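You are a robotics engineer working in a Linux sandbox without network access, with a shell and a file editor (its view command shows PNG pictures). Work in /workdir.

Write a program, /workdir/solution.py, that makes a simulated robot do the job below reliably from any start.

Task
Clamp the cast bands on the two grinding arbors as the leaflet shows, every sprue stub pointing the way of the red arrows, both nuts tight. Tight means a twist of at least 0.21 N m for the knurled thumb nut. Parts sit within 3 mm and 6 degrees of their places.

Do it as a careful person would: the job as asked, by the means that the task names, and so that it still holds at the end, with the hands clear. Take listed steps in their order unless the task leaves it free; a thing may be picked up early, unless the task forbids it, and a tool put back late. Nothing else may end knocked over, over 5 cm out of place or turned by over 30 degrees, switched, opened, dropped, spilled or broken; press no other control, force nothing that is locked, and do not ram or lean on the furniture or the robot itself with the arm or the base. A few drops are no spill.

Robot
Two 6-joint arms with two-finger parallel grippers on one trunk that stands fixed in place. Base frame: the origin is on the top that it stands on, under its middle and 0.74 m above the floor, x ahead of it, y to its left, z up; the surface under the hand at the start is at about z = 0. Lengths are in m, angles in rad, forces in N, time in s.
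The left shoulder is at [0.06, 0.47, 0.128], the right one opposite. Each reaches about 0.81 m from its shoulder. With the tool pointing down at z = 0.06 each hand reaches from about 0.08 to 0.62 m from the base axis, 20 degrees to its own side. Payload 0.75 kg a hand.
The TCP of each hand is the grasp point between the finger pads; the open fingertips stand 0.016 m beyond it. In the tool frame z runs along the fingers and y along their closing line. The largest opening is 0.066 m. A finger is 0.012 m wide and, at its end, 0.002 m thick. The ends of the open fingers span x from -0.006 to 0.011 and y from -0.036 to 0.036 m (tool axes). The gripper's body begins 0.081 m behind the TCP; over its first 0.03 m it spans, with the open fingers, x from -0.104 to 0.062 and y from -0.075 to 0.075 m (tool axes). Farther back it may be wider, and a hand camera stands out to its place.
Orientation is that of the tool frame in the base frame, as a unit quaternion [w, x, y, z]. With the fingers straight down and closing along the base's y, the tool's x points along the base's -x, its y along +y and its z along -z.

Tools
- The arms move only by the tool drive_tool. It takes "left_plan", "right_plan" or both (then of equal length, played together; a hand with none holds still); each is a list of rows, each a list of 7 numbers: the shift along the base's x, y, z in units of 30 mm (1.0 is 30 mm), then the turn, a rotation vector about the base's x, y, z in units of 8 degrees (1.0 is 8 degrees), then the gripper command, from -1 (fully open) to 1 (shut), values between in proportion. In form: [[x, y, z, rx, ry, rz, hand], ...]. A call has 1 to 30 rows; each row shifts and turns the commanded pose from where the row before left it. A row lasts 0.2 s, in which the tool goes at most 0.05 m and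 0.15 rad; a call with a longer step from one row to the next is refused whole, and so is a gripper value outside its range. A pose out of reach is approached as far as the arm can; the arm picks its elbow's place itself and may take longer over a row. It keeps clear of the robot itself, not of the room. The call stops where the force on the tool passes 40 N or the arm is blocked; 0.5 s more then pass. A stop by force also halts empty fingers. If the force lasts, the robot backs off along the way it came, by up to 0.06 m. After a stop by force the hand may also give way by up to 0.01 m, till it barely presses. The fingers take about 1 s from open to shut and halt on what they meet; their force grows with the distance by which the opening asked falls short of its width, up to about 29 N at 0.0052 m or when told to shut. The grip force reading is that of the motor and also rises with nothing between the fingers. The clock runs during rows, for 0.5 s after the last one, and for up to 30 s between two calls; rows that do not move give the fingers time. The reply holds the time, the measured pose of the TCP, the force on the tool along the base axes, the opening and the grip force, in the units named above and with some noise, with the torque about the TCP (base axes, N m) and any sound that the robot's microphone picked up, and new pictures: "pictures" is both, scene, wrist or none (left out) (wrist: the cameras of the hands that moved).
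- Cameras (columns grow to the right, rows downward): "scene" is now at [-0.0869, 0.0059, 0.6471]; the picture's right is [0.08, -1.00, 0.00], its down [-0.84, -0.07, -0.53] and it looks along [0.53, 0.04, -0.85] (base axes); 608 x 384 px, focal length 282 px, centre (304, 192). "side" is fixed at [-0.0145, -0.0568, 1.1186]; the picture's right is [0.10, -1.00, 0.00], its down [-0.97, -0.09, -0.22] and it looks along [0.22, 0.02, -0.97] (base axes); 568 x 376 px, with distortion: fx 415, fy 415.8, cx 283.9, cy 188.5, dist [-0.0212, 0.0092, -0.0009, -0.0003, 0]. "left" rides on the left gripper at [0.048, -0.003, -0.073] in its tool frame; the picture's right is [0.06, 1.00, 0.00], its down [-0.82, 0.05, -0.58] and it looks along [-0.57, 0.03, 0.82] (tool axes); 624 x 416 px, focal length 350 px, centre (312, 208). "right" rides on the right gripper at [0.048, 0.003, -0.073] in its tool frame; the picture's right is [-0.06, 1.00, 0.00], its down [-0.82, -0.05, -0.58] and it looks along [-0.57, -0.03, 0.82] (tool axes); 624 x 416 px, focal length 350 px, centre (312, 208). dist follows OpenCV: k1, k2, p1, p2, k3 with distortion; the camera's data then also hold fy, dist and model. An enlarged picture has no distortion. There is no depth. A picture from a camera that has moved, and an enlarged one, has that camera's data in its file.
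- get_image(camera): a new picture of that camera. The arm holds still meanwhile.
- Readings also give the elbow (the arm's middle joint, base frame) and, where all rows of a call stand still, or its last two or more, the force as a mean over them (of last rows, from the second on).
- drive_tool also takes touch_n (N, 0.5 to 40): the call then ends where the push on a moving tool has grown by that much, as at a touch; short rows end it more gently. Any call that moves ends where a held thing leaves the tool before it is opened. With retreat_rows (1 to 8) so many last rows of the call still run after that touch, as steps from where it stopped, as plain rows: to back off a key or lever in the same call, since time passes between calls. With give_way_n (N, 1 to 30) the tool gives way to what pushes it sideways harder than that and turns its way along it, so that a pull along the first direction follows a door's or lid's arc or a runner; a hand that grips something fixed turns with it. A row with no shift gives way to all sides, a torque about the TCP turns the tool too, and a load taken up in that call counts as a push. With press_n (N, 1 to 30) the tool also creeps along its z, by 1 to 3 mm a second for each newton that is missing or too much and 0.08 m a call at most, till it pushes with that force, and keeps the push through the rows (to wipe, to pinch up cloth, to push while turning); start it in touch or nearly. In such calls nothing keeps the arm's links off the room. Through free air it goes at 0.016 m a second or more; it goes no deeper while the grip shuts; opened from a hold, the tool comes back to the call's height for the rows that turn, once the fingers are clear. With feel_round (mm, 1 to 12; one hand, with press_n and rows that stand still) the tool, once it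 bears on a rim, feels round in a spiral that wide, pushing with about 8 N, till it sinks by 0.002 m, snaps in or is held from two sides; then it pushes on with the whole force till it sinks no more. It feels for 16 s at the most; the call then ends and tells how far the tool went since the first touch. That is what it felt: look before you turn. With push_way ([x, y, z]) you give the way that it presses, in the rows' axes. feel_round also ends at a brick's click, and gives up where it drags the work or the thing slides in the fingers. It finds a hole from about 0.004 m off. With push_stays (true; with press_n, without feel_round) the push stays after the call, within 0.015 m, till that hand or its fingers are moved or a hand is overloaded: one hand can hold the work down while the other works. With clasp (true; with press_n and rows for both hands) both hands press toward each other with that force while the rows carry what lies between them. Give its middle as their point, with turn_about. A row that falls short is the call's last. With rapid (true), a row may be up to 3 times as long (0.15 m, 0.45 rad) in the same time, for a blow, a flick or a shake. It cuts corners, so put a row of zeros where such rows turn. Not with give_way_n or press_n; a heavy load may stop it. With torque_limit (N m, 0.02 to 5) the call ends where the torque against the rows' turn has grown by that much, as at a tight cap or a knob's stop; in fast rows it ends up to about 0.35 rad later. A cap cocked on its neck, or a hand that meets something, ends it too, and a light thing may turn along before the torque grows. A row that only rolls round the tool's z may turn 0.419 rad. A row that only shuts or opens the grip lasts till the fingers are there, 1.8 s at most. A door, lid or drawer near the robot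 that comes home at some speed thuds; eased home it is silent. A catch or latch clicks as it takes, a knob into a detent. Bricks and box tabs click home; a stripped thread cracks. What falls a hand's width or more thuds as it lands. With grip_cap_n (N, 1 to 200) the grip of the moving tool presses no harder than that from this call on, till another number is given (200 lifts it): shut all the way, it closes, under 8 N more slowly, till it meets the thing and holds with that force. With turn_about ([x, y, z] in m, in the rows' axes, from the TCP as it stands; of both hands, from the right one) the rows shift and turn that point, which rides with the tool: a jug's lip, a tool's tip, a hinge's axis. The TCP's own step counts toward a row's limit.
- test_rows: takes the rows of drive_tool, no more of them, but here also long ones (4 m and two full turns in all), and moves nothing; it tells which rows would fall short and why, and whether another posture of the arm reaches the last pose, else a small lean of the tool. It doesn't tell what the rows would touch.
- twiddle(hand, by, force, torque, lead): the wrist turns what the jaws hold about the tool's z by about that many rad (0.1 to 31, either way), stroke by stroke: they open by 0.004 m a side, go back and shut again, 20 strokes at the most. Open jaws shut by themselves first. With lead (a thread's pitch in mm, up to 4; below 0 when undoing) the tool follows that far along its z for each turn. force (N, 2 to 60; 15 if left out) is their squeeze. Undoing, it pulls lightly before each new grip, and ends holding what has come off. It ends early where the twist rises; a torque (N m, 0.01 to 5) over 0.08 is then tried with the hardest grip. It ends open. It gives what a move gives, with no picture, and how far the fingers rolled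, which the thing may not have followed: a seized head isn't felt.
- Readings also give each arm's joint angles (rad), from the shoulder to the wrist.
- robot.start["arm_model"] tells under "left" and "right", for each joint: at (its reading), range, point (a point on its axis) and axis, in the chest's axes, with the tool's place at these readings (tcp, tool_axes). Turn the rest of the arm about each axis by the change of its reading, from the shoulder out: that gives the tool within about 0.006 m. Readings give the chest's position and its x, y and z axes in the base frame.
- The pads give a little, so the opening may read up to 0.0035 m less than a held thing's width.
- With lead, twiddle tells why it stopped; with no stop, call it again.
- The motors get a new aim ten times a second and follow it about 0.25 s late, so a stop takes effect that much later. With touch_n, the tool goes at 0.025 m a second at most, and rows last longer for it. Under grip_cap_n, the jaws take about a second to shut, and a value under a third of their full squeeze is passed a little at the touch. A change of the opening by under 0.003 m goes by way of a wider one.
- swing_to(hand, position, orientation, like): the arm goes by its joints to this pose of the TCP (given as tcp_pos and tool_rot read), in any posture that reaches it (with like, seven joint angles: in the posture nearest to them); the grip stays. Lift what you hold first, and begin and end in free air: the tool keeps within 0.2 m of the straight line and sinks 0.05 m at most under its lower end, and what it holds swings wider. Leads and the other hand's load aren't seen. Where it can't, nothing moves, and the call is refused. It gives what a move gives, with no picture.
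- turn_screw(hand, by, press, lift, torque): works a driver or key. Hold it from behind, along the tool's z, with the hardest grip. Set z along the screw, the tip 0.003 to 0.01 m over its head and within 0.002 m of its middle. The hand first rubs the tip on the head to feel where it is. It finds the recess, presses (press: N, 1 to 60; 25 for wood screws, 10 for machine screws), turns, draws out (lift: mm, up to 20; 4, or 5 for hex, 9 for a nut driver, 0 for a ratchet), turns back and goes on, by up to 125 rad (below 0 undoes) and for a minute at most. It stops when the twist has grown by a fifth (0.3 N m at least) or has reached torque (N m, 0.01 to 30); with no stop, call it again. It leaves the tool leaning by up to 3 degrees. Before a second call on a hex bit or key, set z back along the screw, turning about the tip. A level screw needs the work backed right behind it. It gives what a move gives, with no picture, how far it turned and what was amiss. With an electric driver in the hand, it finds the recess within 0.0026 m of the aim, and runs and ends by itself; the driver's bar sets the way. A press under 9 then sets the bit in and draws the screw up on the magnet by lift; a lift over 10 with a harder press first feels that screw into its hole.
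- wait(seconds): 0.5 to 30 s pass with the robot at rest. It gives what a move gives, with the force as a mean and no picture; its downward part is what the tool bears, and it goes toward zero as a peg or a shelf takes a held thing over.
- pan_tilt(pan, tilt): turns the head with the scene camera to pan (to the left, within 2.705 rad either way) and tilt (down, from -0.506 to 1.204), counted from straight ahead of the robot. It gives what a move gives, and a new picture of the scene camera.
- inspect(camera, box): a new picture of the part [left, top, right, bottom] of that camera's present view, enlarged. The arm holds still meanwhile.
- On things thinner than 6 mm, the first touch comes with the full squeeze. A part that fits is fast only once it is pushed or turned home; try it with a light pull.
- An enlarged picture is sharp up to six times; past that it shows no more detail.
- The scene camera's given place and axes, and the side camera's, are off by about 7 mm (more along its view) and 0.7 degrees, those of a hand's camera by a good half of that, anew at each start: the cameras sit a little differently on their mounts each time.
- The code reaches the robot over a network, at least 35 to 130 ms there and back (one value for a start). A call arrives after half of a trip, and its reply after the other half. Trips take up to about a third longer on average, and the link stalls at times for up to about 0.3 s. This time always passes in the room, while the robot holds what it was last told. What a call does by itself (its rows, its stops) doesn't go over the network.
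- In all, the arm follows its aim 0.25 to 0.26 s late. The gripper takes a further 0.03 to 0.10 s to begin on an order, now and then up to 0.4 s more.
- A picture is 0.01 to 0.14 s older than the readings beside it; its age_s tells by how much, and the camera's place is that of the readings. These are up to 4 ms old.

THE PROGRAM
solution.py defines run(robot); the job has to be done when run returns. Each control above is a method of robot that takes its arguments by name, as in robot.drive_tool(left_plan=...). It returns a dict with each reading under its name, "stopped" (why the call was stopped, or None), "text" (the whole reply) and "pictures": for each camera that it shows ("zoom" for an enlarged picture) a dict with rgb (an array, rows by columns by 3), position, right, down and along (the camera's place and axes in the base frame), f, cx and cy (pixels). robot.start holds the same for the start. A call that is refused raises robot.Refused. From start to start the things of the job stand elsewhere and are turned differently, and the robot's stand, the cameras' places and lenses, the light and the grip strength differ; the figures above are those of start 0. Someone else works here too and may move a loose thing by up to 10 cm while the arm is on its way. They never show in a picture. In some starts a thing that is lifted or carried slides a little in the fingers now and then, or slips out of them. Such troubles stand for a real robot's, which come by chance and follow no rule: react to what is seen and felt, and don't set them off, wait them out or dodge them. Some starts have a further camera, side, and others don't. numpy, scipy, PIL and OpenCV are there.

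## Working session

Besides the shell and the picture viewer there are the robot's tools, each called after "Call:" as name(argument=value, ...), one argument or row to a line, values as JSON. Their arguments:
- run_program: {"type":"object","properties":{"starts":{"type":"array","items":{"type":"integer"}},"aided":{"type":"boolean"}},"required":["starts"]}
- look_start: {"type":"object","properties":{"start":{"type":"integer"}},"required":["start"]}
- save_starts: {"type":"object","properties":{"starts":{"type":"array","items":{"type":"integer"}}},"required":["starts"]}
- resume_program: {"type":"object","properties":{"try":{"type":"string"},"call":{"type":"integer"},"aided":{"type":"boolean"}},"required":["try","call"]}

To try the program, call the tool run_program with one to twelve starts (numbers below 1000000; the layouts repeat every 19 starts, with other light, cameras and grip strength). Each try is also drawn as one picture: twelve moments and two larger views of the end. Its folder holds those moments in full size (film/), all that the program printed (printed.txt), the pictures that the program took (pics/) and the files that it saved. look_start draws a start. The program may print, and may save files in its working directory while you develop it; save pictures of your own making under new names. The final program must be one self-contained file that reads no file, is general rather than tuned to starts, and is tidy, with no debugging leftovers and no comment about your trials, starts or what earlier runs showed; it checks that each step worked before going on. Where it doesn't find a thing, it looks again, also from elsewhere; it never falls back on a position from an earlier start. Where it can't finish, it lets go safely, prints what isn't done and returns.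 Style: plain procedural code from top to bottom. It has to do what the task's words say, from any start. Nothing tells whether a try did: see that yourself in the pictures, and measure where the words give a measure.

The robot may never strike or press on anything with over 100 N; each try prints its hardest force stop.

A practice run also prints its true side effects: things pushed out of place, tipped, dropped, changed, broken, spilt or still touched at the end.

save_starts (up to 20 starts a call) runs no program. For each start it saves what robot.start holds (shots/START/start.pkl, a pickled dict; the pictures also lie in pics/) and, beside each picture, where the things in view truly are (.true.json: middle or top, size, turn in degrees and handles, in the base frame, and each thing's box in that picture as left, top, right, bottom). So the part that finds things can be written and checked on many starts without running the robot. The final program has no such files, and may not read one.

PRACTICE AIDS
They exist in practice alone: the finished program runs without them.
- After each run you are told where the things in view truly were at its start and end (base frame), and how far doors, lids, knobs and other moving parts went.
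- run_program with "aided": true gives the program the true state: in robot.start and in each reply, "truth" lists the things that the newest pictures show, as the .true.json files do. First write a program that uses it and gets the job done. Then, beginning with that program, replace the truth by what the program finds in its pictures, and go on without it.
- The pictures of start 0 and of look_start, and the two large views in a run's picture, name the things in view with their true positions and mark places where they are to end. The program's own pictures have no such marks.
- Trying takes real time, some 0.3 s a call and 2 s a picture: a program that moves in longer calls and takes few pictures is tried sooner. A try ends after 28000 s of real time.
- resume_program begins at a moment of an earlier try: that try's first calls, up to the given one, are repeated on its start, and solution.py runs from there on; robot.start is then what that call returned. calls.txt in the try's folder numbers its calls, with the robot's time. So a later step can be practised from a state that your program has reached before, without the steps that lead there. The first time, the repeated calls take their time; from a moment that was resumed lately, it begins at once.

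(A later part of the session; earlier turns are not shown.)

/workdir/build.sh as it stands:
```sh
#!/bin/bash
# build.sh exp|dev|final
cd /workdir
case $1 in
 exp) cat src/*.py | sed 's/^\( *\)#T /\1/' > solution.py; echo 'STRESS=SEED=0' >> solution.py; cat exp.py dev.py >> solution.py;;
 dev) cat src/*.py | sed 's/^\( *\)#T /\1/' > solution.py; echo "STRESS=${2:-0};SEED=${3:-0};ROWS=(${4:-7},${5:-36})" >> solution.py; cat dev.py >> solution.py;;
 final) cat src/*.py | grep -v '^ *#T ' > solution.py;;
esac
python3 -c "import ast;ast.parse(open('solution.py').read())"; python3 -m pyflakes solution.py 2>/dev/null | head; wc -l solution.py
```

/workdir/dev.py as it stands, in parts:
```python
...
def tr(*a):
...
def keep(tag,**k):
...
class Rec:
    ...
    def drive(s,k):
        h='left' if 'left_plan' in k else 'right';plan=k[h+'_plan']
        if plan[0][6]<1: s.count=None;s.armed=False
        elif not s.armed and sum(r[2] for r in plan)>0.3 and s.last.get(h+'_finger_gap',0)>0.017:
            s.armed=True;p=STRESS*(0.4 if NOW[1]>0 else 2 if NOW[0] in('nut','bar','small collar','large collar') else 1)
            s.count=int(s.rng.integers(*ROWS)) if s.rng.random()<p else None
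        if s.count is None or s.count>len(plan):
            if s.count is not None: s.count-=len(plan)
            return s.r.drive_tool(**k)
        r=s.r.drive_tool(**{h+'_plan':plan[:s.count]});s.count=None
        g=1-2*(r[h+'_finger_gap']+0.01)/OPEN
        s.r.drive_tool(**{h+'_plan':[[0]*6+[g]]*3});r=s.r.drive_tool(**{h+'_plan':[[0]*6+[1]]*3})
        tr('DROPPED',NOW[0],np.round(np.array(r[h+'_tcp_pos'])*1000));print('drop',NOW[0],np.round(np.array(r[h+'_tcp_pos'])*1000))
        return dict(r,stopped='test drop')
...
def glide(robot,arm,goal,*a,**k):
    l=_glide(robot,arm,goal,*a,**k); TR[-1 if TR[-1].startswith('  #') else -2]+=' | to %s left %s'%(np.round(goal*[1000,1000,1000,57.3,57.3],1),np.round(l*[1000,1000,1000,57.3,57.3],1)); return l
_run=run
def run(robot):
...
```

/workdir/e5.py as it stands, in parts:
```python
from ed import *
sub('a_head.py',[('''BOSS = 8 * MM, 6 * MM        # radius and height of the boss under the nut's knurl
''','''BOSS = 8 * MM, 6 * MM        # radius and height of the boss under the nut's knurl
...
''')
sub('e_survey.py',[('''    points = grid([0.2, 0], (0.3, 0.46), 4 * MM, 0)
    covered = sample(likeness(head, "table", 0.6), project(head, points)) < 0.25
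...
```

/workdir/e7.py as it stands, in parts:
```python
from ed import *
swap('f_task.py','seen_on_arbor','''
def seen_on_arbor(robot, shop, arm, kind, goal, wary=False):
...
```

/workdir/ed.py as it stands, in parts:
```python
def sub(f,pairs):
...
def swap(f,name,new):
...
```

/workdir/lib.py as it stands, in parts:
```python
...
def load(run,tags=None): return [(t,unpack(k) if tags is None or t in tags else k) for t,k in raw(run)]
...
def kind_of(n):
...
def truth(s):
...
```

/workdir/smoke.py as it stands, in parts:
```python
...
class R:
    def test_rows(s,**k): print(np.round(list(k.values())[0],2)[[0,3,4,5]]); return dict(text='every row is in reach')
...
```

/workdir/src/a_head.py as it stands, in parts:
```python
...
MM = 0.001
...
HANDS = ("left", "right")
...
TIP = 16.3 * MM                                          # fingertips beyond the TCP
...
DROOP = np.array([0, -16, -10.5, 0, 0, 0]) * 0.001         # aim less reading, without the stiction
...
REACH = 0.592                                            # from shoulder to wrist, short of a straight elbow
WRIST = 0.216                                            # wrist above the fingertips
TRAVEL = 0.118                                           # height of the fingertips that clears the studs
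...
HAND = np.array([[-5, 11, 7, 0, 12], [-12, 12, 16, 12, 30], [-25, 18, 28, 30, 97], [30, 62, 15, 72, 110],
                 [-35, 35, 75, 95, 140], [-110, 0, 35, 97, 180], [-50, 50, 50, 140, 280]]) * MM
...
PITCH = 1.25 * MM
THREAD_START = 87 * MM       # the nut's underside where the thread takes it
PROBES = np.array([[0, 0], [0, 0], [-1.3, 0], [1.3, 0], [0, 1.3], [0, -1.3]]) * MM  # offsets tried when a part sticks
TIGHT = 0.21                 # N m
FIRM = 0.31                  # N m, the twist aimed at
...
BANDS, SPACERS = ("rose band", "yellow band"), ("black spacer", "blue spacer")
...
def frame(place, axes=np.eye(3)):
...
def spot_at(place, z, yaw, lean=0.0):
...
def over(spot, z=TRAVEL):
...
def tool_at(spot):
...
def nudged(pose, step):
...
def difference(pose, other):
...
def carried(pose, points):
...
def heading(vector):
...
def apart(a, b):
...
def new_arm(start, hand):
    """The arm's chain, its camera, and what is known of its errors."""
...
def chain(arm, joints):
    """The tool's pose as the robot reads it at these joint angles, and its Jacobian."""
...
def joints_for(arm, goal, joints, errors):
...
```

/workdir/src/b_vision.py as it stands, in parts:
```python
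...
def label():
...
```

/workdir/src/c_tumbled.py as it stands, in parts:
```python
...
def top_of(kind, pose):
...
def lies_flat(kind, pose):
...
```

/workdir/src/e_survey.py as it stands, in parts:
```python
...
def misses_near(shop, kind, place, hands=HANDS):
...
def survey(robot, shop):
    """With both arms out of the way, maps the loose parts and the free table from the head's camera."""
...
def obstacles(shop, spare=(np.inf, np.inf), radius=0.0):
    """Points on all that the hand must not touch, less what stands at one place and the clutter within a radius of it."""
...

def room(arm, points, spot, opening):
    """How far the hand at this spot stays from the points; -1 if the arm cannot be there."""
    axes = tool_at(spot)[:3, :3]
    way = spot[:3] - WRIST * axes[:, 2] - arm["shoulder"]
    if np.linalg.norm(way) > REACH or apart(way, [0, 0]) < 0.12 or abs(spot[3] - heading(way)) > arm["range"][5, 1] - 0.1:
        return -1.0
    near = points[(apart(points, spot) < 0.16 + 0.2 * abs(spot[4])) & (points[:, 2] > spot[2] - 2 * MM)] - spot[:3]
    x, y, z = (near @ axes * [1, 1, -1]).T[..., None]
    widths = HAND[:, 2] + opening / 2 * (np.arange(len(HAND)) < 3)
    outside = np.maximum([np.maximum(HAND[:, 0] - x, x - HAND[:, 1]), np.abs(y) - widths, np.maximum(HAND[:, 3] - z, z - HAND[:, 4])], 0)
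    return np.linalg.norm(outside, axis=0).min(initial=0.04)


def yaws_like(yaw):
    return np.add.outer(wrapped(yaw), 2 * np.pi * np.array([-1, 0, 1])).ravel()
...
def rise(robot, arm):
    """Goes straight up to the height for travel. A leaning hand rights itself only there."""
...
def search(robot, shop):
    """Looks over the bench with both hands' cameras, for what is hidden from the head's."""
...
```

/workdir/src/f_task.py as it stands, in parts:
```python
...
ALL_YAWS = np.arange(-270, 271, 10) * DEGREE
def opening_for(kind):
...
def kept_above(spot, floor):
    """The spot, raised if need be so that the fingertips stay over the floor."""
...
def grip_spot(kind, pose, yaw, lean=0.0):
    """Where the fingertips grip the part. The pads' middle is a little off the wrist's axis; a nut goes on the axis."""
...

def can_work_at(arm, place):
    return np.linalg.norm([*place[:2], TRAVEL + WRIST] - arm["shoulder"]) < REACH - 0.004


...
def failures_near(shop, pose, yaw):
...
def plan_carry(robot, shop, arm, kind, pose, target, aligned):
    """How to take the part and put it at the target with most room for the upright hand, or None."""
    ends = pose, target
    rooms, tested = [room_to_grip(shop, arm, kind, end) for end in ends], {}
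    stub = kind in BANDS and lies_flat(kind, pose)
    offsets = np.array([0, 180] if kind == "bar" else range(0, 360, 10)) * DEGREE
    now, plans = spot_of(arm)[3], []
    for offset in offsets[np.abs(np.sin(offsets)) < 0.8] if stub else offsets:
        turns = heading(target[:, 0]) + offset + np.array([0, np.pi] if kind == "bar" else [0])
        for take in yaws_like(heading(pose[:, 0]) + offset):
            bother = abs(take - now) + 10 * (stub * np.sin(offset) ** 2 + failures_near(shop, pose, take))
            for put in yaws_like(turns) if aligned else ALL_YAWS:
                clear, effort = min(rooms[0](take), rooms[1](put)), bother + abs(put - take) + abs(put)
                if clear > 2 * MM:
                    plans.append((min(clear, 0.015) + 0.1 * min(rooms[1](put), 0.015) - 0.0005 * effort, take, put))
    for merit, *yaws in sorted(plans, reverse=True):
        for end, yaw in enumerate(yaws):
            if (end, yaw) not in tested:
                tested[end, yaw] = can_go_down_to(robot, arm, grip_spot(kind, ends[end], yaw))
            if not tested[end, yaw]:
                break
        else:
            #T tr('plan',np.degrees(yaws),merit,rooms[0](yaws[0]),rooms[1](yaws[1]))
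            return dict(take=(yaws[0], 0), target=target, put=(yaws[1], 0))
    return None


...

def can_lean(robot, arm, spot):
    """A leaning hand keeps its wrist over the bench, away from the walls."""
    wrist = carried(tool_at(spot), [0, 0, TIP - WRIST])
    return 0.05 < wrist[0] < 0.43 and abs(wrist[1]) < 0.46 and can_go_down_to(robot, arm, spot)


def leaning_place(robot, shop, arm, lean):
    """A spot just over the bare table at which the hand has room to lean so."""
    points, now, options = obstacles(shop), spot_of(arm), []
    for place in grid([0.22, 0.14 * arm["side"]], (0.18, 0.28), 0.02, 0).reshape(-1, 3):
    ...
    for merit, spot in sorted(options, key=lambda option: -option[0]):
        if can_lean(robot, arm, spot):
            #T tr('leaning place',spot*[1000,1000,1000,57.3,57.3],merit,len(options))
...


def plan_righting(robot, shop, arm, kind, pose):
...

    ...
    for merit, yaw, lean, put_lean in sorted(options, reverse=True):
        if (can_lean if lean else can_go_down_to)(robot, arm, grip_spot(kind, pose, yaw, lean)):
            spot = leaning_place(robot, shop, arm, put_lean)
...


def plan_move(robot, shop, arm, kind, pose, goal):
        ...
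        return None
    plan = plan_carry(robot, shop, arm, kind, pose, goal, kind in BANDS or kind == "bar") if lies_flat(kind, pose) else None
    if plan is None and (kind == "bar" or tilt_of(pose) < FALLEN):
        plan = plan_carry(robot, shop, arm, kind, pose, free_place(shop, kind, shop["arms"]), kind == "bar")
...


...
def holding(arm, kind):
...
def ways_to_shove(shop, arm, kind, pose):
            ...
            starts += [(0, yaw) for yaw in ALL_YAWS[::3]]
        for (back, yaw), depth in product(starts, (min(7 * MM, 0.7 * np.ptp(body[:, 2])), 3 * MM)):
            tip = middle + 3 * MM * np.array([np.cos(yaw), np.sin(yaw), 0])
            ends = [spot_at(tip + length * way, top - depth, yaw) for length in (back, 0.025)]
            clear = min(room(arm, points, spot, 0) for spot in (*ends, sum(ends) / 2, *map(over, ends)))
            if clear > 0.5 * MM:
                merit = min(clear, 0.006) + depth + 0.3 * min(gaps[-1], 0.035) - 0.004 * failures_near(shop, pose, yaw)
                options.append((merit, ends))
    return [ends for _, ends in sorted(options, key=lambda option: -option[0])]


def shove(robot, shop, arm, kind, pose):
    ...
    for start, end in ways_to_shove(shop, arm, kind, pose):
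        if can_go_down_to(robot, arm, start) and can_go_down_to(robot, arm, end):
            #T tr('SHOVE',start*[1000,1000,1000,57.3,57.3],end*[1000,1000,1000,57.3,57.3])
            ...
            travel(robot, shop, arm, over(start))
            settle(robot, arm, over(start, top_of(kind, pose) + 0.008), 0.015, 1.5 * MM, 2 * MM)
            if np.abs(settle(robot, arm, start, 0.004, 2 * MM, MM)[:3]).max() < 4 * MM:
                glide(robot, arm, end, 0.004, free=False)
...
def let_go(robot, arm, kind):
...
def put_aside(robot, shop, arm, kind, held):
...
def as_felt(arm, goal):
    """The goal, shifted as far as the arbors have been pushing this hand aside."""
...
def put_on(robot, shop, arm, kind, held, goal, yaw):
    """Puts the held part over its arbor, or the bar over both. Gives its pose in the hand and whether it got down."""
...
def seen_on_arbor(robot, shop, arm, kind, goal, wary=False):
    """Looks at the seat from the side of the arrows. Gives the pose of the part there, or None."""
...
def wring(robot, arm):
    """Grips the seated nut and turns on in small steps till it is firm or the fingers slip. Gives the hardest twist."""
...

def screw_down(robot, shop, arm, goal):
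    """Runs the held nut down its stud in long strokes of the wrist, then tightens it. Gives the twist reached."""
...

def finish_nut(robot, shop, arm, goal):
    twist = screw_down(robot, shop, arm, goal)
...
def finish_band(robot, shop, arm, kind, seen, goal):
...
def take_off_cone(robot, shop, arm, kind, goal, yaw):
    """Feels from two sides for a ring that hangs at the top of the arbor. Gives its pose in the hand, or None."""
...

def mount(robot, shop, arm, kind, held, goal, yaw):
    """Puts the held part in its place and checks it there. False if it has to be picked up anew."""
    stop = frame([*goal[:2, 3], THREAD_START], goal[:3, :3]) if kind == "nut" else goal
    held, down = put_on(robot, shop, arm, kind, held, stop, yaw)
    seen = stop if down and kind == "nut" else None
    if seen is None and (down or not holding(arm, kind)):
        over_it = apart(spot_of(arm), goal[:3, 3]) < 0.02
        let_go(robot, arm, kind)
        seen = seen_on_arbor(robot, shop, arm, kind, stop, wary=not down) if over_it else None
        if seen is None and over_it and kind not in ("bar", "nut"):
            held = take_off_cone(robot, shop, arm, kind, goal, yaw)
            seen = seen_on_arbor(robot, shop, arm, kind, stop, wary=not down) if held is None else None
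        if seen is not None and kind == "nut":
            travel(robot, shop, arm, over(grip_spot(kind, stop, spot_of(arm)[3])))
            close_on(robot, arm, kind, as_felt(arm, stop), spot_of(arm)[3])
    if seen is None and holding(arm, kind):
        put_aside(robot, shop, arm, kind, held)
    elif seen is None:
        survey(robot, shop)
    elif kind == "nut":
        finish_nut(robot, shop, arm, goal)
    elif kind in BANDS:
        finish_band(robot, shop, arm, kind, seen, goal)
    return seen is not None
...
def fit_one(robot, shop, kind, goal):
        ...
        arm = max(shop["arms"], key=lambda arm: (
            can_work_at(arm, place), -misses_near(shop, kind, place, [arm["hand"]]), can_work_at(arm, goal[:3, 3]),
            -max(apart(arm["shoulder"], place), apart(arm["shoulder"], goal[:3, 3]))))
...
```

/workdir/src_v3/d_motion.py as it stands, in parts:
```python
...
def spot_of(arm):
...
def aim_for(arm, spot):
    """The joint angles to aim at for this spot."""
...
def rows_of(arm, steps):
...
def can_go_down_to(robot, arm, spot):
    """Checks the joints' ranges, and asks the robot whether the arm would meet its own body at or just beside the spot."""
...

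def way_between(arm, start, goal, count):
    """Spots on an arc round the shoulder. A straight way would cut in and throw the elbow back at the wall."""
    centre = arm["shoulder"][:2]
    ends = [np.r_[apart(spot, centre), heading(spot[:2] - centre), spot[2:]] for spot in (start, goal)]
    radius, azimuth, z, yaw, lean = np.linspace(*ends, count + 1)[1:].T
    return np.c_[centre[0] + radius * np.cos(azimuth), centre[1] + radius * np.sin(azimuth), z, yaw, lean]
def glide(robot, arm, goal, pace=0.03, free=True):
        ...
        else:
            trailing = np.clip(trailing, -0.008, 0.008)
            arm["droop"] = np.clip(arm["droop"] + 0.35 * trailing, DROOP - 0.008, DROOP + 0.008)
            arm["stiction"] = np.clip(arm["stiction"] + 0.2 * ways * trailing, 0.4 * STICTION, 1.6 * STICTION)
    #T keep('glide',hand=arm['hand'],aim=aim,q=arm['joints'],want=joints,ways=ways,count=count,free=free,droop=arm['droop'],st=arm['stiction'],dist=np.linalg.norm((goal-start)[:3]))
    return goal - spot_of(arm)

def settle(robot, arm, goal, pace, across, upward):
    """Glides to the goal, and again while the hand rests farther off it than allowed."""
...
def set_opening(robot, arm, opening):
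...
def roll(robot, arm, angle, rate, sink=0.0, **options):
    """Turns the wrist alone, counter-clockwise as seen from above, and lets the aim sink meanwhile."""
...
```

View /workdir/v/a.png

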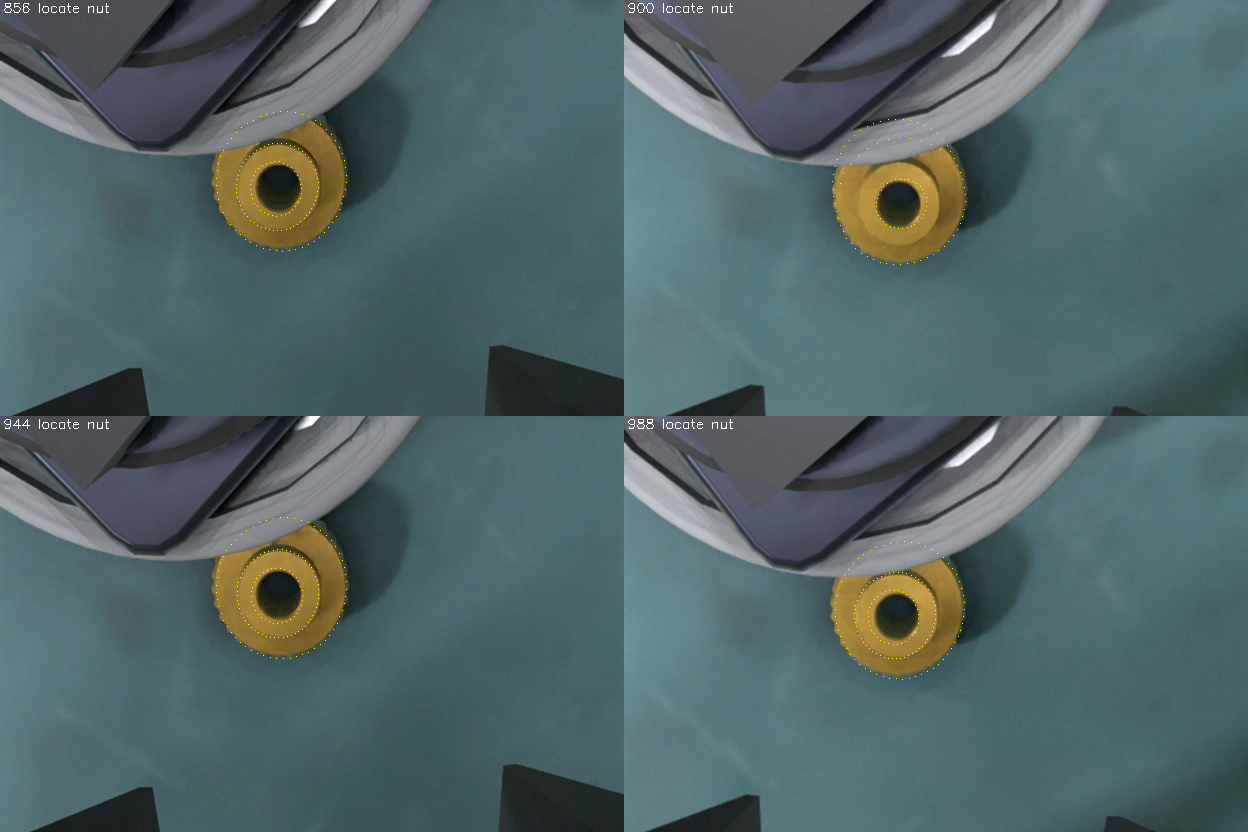

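```bash
cd /workdir && cat > e8.py <<'E'
from ed import *
sub('d_motion.py',[('''def way_between(arm, start, goal, count):''','''def within_reach(arm, spot):
    """The spot, drawn in toward the shoulder as far as the arm needs."""
    way = spot[:3] - WRIST * tool_at(spot)[:3, 2] - arm["shoulder"]
    share = np.sqrt(max(REACH ** 2 - way[2] ** 2, 0)) / apart(way, [0, 0])
    return spot - np.r_[way[:2] * max(0, 1 - share), 0, 0, 0]


def way_between(arm, start, goal, count):'''),
('''for spot in (start, goal)]
    radius, azimuth''','''for spot in (start, within_reach(arm, goal))]
    radius, azimuth'''),
('''            trailing = np.clip(trailing, -0.008, 0.008)
            arm["droop"] = np.clip(arm["droop"] + 0.35 * trailing, DROOP - 0.008, DROOP + 0.008)
''','''            trailing = np.clip(trailing, -0.008, 0.008)
            droop = arm["droop"] + 0.35 * trailing
            arm["droop"] = np.clip(droop, DROOP - 0.008, DROOP + 0.008)
            arm["aim"] = aim - 2 * (droop - arm["droop"])
''')])
swap('e_survey.py','room','''
def room(arm, points, spot, opening):
    """How far the hand at this spot stays from the points; -1 if the arm cannot be there, nor near it high up."""
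    wanted, spot, axes = spot, within_reach(arm, spot), tool_at(spot)[:3, :3]
    way = spot[:3] - WRIST * axes[:, 2] - arm["shoulder"]
    if (apart(spot, wanted) > max(0, 0.5 * spot[2] - 0.022) or apart(way, [0, 0]) < 0.12
            or abs(spot[3] - heading(way)) > arm["range"][5, 1] - 0.1):
        return -1.0
    near = points[(apart(points, spot) < 0.16 + 0.2 * abs(spot[4])) & (points[:, 2] > spot[2] - 2 * MM)] - spot[:3]
    x, y, z = (near @ axes * [1, 1, -1]).T[..., None]
    widths = HAND[:, 2] + opening / 2 * (np.arange(len(HAND)) < 3)
    outside = [np.maximum(HAND[:, 0] - x, x - HAND[:, 1]), np.abs(y) - widths, np.maximum(HAND[:, 3] - z, z - HAND[:, 4])]
    return np.linalg.norm(np.maximum(outside, 0), axis=0).min(initial=0.04)
''')
sub('f_task.py',[('''def can_work_at(arm, place):
    return np.linalg.norm([*place[:2], TRAVEL + WRIST] - arm["shoulder"]) < REACH - 0.004
''','''def can_work_at(arm, place, z=TRAVEL):
    return np.linalg.norm([*place[:2], z + WRIST] - arm["shoulder"]) < REACH - 0.004
'''),
('''    plan = plan_carry(robot, shop, arm, kind, pose, goal, kind in BANDS or kind == "bar") if lies_flat(kind, pose) else None
''','''    plan = None
    if lies_flat(kind, pose) and can_work_at(arm, goal[:3, 3]):
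        plan = plan_carry(robot, shop, arm, kind, pose, goal, kind in BANDS or kind == "bar")
'''),
('''            can_work_at(arm, place), -misses_near(''','''            can_work_at(arm, place, 0.02), -misses_near('''),
('''over_it = apart(spot_of(arm), goal[:3, 3]) < 0.02''','''over_it = apart(spot_of(arm), goal[:3, 3]) < 0.045'''),
('''        for (back, yaw), depth in product(starts, (min(7 * MM, 0.7 * np.ptp(body[:, 2])), 3 * MM)):
            tip = middle + 3 * MM * np.array([np.cos(yaw), np.sin(yaw), 0])
            ends = [spot_at(tip + length * way, top - depth, yaw) for length in (back, 0.025)]
''','''        for (back, yaw), depth, lean in product(starts, (min(7 * MM, 0.7 * np.ptp(body[:, 2])), 3 * MM), (0, -0.4, 0.4)):
            tip = middle + 3 * MM * np.array([np.cos(yaw), np.sin(yaw), 0])
            ends = [kept_above(spot_at(tip + length * way, top - depth, yaw, lean), 0) for length in (back, 0.025)]
'''),
('''                merit = min(clear, 0.006) + depth + 0.3 * min(gaps[-1], 0.035) - 0.004 * failures_near(shop, pose, yaw)
                options.append((merit, ends))
''','''                merit = min(clear, 0.006) + depth + 0.3 * min(gaps[-1], 0.035)
                options.append((merit - 0.02 * abs(lean) - 0.004 * failures_near(shop, pose, yaw), ends))
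'''),
('''        if can_go_down_to(robot, arm, start) and can_go_down_to(robot, arm, end):''','''        if can_come_to(robot, arm, start) and can_come_to(robot, arm, end):'''),
('''            settle(robot, arm, over(start, top_of(kind, pose) + 0.008), 0.015, 1.5 * MM, 2 * MM)
''','''            glide(robot, arm, over(start, TRAVEL - MM))
            settle(robot, arm, over(start, top_of(kind, pose) + 0.01), 0.015, 1.5 * MM, 2 * MM)
'''),
('''        if (can_lean if lean else can_go_down_to)(robot, arm, grip_spot(kind, pose, yaw, lean)):''','''        if can_come_to(robot, arm, grip_spot(kind, pose, yaw, lean)):'''),
('''        if can_lean(robot, arm, spot):''','''        if can_come_to(robot, arm, spot):'''),
('''can_go_down_to(robot, arm, grip_spot(kind, ends[end], yaw))''','''can_come_to(robot, arm, grip_spot(kind, ends[end], yaw))'''),
])
swap('f_task.py','can_lean','')
swap('d_motion.py','can_go_down_to','''
def can_come_to(robot, arm, spot):
    """Checks the joints' ranges, and asks the robot whether the arm would meet its own body at or just beside the spot.

    A leaning hand also has to keep its wrist over the bench, away from the walls.
    """
    wrist = carried(tool_at(spot), [0, 0, TIP - WRIST])
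    if spot[4] and not (0.05 < wrist[0] < 0.43 and abs(wrist[1]) < 0.46):
        return False
    above = way_between(arm, spot_of(arm), over(spot, TRAVEL + 0.05), 4)
    round_it = [spot + np.array([x, y, -6, 0, 0]) * MM for x, y in ((0, 0), (4, 0), (0, 4), (-4, 0), (0, -4))]
    aims = [aim_for(arm, within_reach(arm, one)) for one in (*above, *round_it)]
    if aims[-1][4] < 0.35 or np.any(np.abs(aims[-1] - arm["range"].mean(1)) > np.ptp(arm["range"], axis=1) / 2 - 0.05):
        return False
    poses = [chain(arm, aim)[0] for aim in (arm["aim"], *aims)]
    reply = robot.test_rows(**{arm["hand"] + "_plan": rows_of(arm, [difference(b, a) for a, b in zip(poses, poses[1:])])})
    #T if 'fall short' in reply['text']: tr('test',spot*[1000,1000,1000,57.3,57.3],reply['text'][20:110])
    short = re.search(r"(\\d+) \\(row", reply["text"])
    return short is None or int(short[1]) <= len(above)
''')
swap('f_task.py','screw_down','''
def screw_down(robot, shop, arm, goal, turned):
    """Runs the nut down its stud in long strokes of the wrist, then tightens it. Gives the twist reached.

    The last strokes are slow and short enough for one call, so that the stop on torque cannot miss the seat.
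    """
    points = obstacles(shop, goal[:3, 3], 0.016)
    grip = np.r_[as_felt(arm, goal)[:2, 3], THREAD_START]
    clear = np.array([room(arm, points, np.r_[grip, yaw, 0], opening_for("nut")) > 0.012 for yaw in ALL_YAWS])
    runs = ndimage.label(clear)[0]
    span = ALL_YAWS[runs == np.bincount(runs, clear).argmax()]
    #T tr('span',span[0],span[-1]);keep('state',arm=dict(arm),shop=dict(shop,arms=[dict(a) for a in shop['arms']]),goal=goal,n=robot.n)
    twists, seated = [0], False
    while turned < 2.3 * FREE_RUN and len(twists) < 7:
        start = spot_of(arm)[3]
        if seated:
            twists.append(wring(robot, arm))
            if max(twists) >= FIRM or sum(twist > TIGHT + 0.02 for twist in twists) >= 2:
                break
            seated = max(twists[-2:]) > 0.08 or len(twists) % 2 == 0
        else:
            set_opening(robot, arm, 0)
            if not holding(arm, "nut"):
                break
            angle = max(0.3, start - span[0])
            angle, rate = (angle, 0.4) if turned + angle < FREE_RUN else (min(angle, 4.1), 0.14)
            seated = bool(roll(robot, arm, -angle, rate, angle / (2 * np.pi) * PITCH, torque_limit=0.12)["stopped"])
            turned += max(0.5, start - spot_of(arm)[3])
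            #T tr('stroke',spot_of(arm)*[1000,1000,1000,57.3,57.3],turned/6.283)
        set_opening(robot, arm, opening_for("nut"))
        if apart(spot_of(arm), grip) > 4 * MM:
            rise(robot, arm)
            settle(robot, arm, spot_at(grip, TRAVEL, spot_of(arm)[3]), 0.008, 1.5 * MM, 3 * MM)
        if not seated or spot_of(arm)[3] < span[0] + 0.6:
            roll(robot, arm, span[-1] - spot_of(arm)[3], 0.44)
        if np.abs(spot_of(arm)[:3] - grip).max() > (0.7 if seated else 1.2) * MM:
            settle(robot, arm, np.r_[grip, spot_of(arm)[3], 0], 0.003, (0.9 if seated else 1.5) * MM, 1.5 * MM)
    return max(twists)
''')
swap('f_task.py','finish_nut','''
def finish_nut(robot, shop, arm, stop, goal):
    """Screws down the nut that is on the stud, gripping it anew if need be. False if it turns out not to be there."""
    for attempt in range(3):
        if not holding(arm, "nut"):
            spot = spot_at(as_felt(arm, goal)[:3, 3], THREAD_START, spot_of(arm)[3])
            settle(robot, arm, over(spot), 0.02, 1.5 * MM, 3 * MM)
            settle(robot, arm, spot, 0.004, 1.5 * MM, 1.5 * MM)
        twist = screw_down(robot, shop, arm, goal, FREE_RUN if attempt else 0)
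        let_go(robot, arm, "nut")
        down = seen_on_arbor(robot, shop, arm, "nut", goal) is not None
        if down and twist >= TIGHT:
            print(f"nut tightened to {twist:.2f} N m")
            return True
        if not down and twist == 0 and seen_on_arbor(robot, shop, arm, "nut", stop) is None:
            return False
    raise RuntimeError(f"a nut is not down on the bar and tight (twist {twist:.2f} N m)")
''')
swap('f_task.py','mount','''
def mount(robot, shop, arm, kind, held, goal, yaw):
    """Puts the held part in its place and checks it there. False if it has to be picked up anew."""
    stop = frame([*goal[:2, 3], THREAD_START], goal[:3, :3]) if kind == "nut" else goal
    held, down = put_on(robot, shop, arm, kind, held, stop, yaw)
    seen = stop if down and kind == "nut" else None
    if seen is None and (down or not holding(arm, kind)):
        over_it = apart(spot_of(arm), goal[:3, 3]) < 0.045
        let_go(robot, arm, kind)
        seen = seen_on_arbor(robot, shop, arm, kind, stop, wary=not down) if over_it else None
        if seen is None and over_it and kind not in ("bar", "nut"):
            held = take_off_cone(robot, shop, arm, kind, goal, yaw)
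            seen = seen_on_arbor(robot, shop, arm, kind, stop, wary=not down) if held is None else None
    if seen is not None and kind in BANDS:
        finish_band(robot, shop, arm, kind, seen, goal)
    if seen is not None and (kind != "nut" or finish_nut(robot, shop, arm, stop, goal)):
        return True
    if holding(arm, kind):
        put_aside(robot, shop, arm, kind, held)
    else:
        survey(robot, shop)
    return False
''')
sub('a_head.py',[('''THREAD_START = 87 * MM ''','''FREE_RUN = 5.2 * 2 * np.pi   # how far a nut surely turns before it seats
THREAD_START = 87 * MM ''')])
s=open('dev.py').read()
s=s.replace("r=s.r.drive_tool(**{h+'_plan':plan[:s.count]});s.count=None","r=s.r.drive_tool(**{h+'_plan':plan[:s.count]});s.rest=len(plan)-s.count;s.count=None")
s=s.replace("_run=run","""_send=send
def send(robot,arm,steps,**o):
    aim=arm['aim'];r=_send(robot,arm,steps,**o)
    if r['stopped']=='test drop':
        arm['aim']=joints_for(arm,nudged(chain(arm,aim)[0],-np.sum(steps[len(steps)-robot.rest:]+[np.zeros(6)],0)),aim,np.zeros(16))
    return r
_run=run""")
open('dev.py','w').write(s)
E
python3 e8.py && ./build.sh dev && cat > m3.py <<'E'
from lib import *
st=pickle.load(open('shots/0/start.pkl','rb'));arms=[new_arm(st,h) for h in HANDS]
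for s in range(39):
    T=[t for t in truth(s) if kind_of(t['name'])]
    d=[(min(apart(t['centre'],a['shoulder']) for a in arms),t['name'],t['centre']) for t in T]
    m=max(d);print(s,len(T),round(m[0]*1000),m[1],m[2][:2],end=' ;; ' if s%2==0 else '\n')
for z in (0.118,0.06,0.04,0.02,0.006): print(z,np.sqrt(REACH**2-(z+WRIST-0.128)**2))
E
python3 m3.py
```

```text
1866 solution.py
0 15 495 knurled thumb nut [0.326, 0.052] ;; 1 15 543 orange bridge bar [0.385, -0.035]
2 15 535 orange bridge bar [0.37, 0.034] ;; 3 15 526 orange bridge bar [0.316, 0.01]
4 15 559 orange bridge bar [0.42, -0.043] ;; 5 15 476 black spacer [0.386, 0.123]
6 15 496 orange bridge bar [0.368, -0.082] ;; 7 15 535 orange bridge bar [0.396, -0.054]
8 15 525 orange bridge bar [0.304, 0.005] ;; 9 15 519 orange bridge bar [0.29, 0.005]
10 15 506 orange bridge bar [0.334, -0.045] ;; 11 15 568 orange bridge bar [0.423, 0.033]
12 15 491 orange bridge bar [0.276, -0.029] ;; 13 15 493 orange bridge bar [0.363, -0.081]
14 15 449 orange bridge bar [0.249, -0.063] ;; 15 15 495 orange bridge bar [0.307, 0.041]
16 15 474 orange bridge bar [0.286, 0.053] ;; 17 15 504 orange bridge bar [0.351, -0.059]
18 15 445 orange bridge bar [0.226, 0.057] ;; 19 15 495 knurled thumb nut [0.326, 0.052]
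20 15 543 orange bridge bar [0.385, -0.035] ;; 21 15 536 orange bridge bar [0.37, 0.033]
22 15 526 orange bridge bar [0.316, 0.01] ;; 23 15 558 orange bridge bar [0.42, -0.044]
24 15 475 black spacer [0.385, 0.123] ;; 25 15 496 orange bridge bar [0.368, -0.082]
26 15 535 orange bridge bar [0.396, -0.054] ;; 27 15 525 orange bridge bar [0.304, 0.005]
28 15 519 orange bridge bar [0.29, 0.005] ;; 29 15 506 orange bridge bar [0.334, -0.045]
30 15 568 orange bridge bar [0.423, 0.033] ;; 31 15 491 orange bridge bar [0.276, -0.029]
32 15 493 orange bridge bar [0.363, -0.081] ;; 33 15 449 orange bridge bar [0.249, -0.063]
34 15 496 orange bridge bar [0.307, 0.04] ;; 35 15 474 orange bridge bar [0.286, 0.053]
36 15 505 orange bridge bar [0.351, -0.058] ;; 37 15 445 orange bridge bar [0.226, 0.057]
38 15 495 knurled thumb nut [0.326, 0.052] ;; 0.118 0.555002702696122
0.06 0.5732015352386977
0.04 0.5779965397820301
0.02 0.5820652884342099
0.006 0.5844895208641468
```

```bash
cd /workdir && ./build.sh dev 0.25 2 && python3 m2.py | sed -n 1,16p | cut -c1-170
```

```text
1866 solution.py
020_start16 left - - - 0 1 2 6 6 7 7 7 6 5 1 0 0 0 0 0 0 0 0 0 0 0 0 0 0 0 0 0 0 0 0 0 0 0 - - - - - - - - - - - - - - - - - -
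1 0.40524768829345703 [array([210., -61.,  13.,  50., 246., -92.])]
020_start16 right - - - - - - - - - - - - - - - - - 0 0 0 0 0 0 0 0 0 0 0 0 0 0 0 0 0 0 0 0 0 0 0 1 2 6 6 7 7 7 6 5 1 0 - - - -
42 0.5669214725494385 [array([ 218.,  -57.,    9.,  190.,  226., -103.]), array([218., -99.,   9., 170., 226., -53.]), array([211., -96.,   9., 150., 235., -55.])]
020_start26 left - - - - 0 0 0 0 4 6 4 1 0 0 0 0 0 0 0 0 0 0 0 0 0 0 0 0 0 0 0 0 0 0 0 0 0 0 - - - - - - - - - - - - - - - - -
0 0.26734042167663574 []
020_start26 right - - - - - - - - - - - - - - - - 0 0 0 0 0 0 0 0 0 0 0 0 0 0 0 0 0 0 0 0 0 0 0 0 0 0 0 0 4 6 4 1 0 0 - - - - -
14 0.35991740226745605 [array([312., -61.,   9., 170., 320., -14.]), array([312., -18.,   9., 190., 320., -65.]), array([311., -60.,  13., -30., 334., -19.])]
020_start8 left - - - - 0 0 0 0 1 0 0 0 0 0 0 0 0 0 0 0 0 0 0 0 0 0 0 0 0 0 0 0 0 0 0 0 0 0 - - - - - - - - - - - - - - - - -
4 0.6865754127502441 [array([ 283.,   81.,    2., -190.,  275.,   36.]), array([ 279.,   60.,    2., -180.,  275.,   35.]), array([ 283.,   81.,    3., -190.,  275.,   36
020_start8 right - - - - - - - - - - - - - - - - - 0 0 0 0 0 0 0 0 0 0 0 0 0 0 0 0 0 0 0 0 0 0 0 0 0 0 0 1 0 0 0 0 0 0 - - - -
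2 0.4494318962097168 [array([279.,  60.,   2., 180., 275.,  35.]), array([279.,  60.,   3., 180., 275.,  35.])]
020_start25 left - - - 0 0 0 0 0 0 0 0 0 0 0 0 0 0 0 0 0 0 0 0 0 0 0 0 0 0 0 0 0 0 0 0 0 0 - - - - - - - - - - - - - - - - - -
14 0.18213939666748047 [array([215., -64.,  14.,  45., 182., -31.]), array([ 204.,  -72.,   14., -155.,  184.,  -30.]), array([209., -69.,  14.,  25., 189., -27.])]
020_start25 right - - - - - - - - - - - - - - - - - - 0 0 0 0 0 0 0 0 0 0 0 0 0 0 0 0 0 0 0 0 0 0 0 0 0 0 0 0 0 0 0 0 0 0 - - -
18 0.1829700469970703 [array([215., -64.,  14.,  45., 182., -31.]), array([204., -72.,  14., 205., 184., -30.]), array([209., -69.,  14.,  25., 189., -27.])]
```

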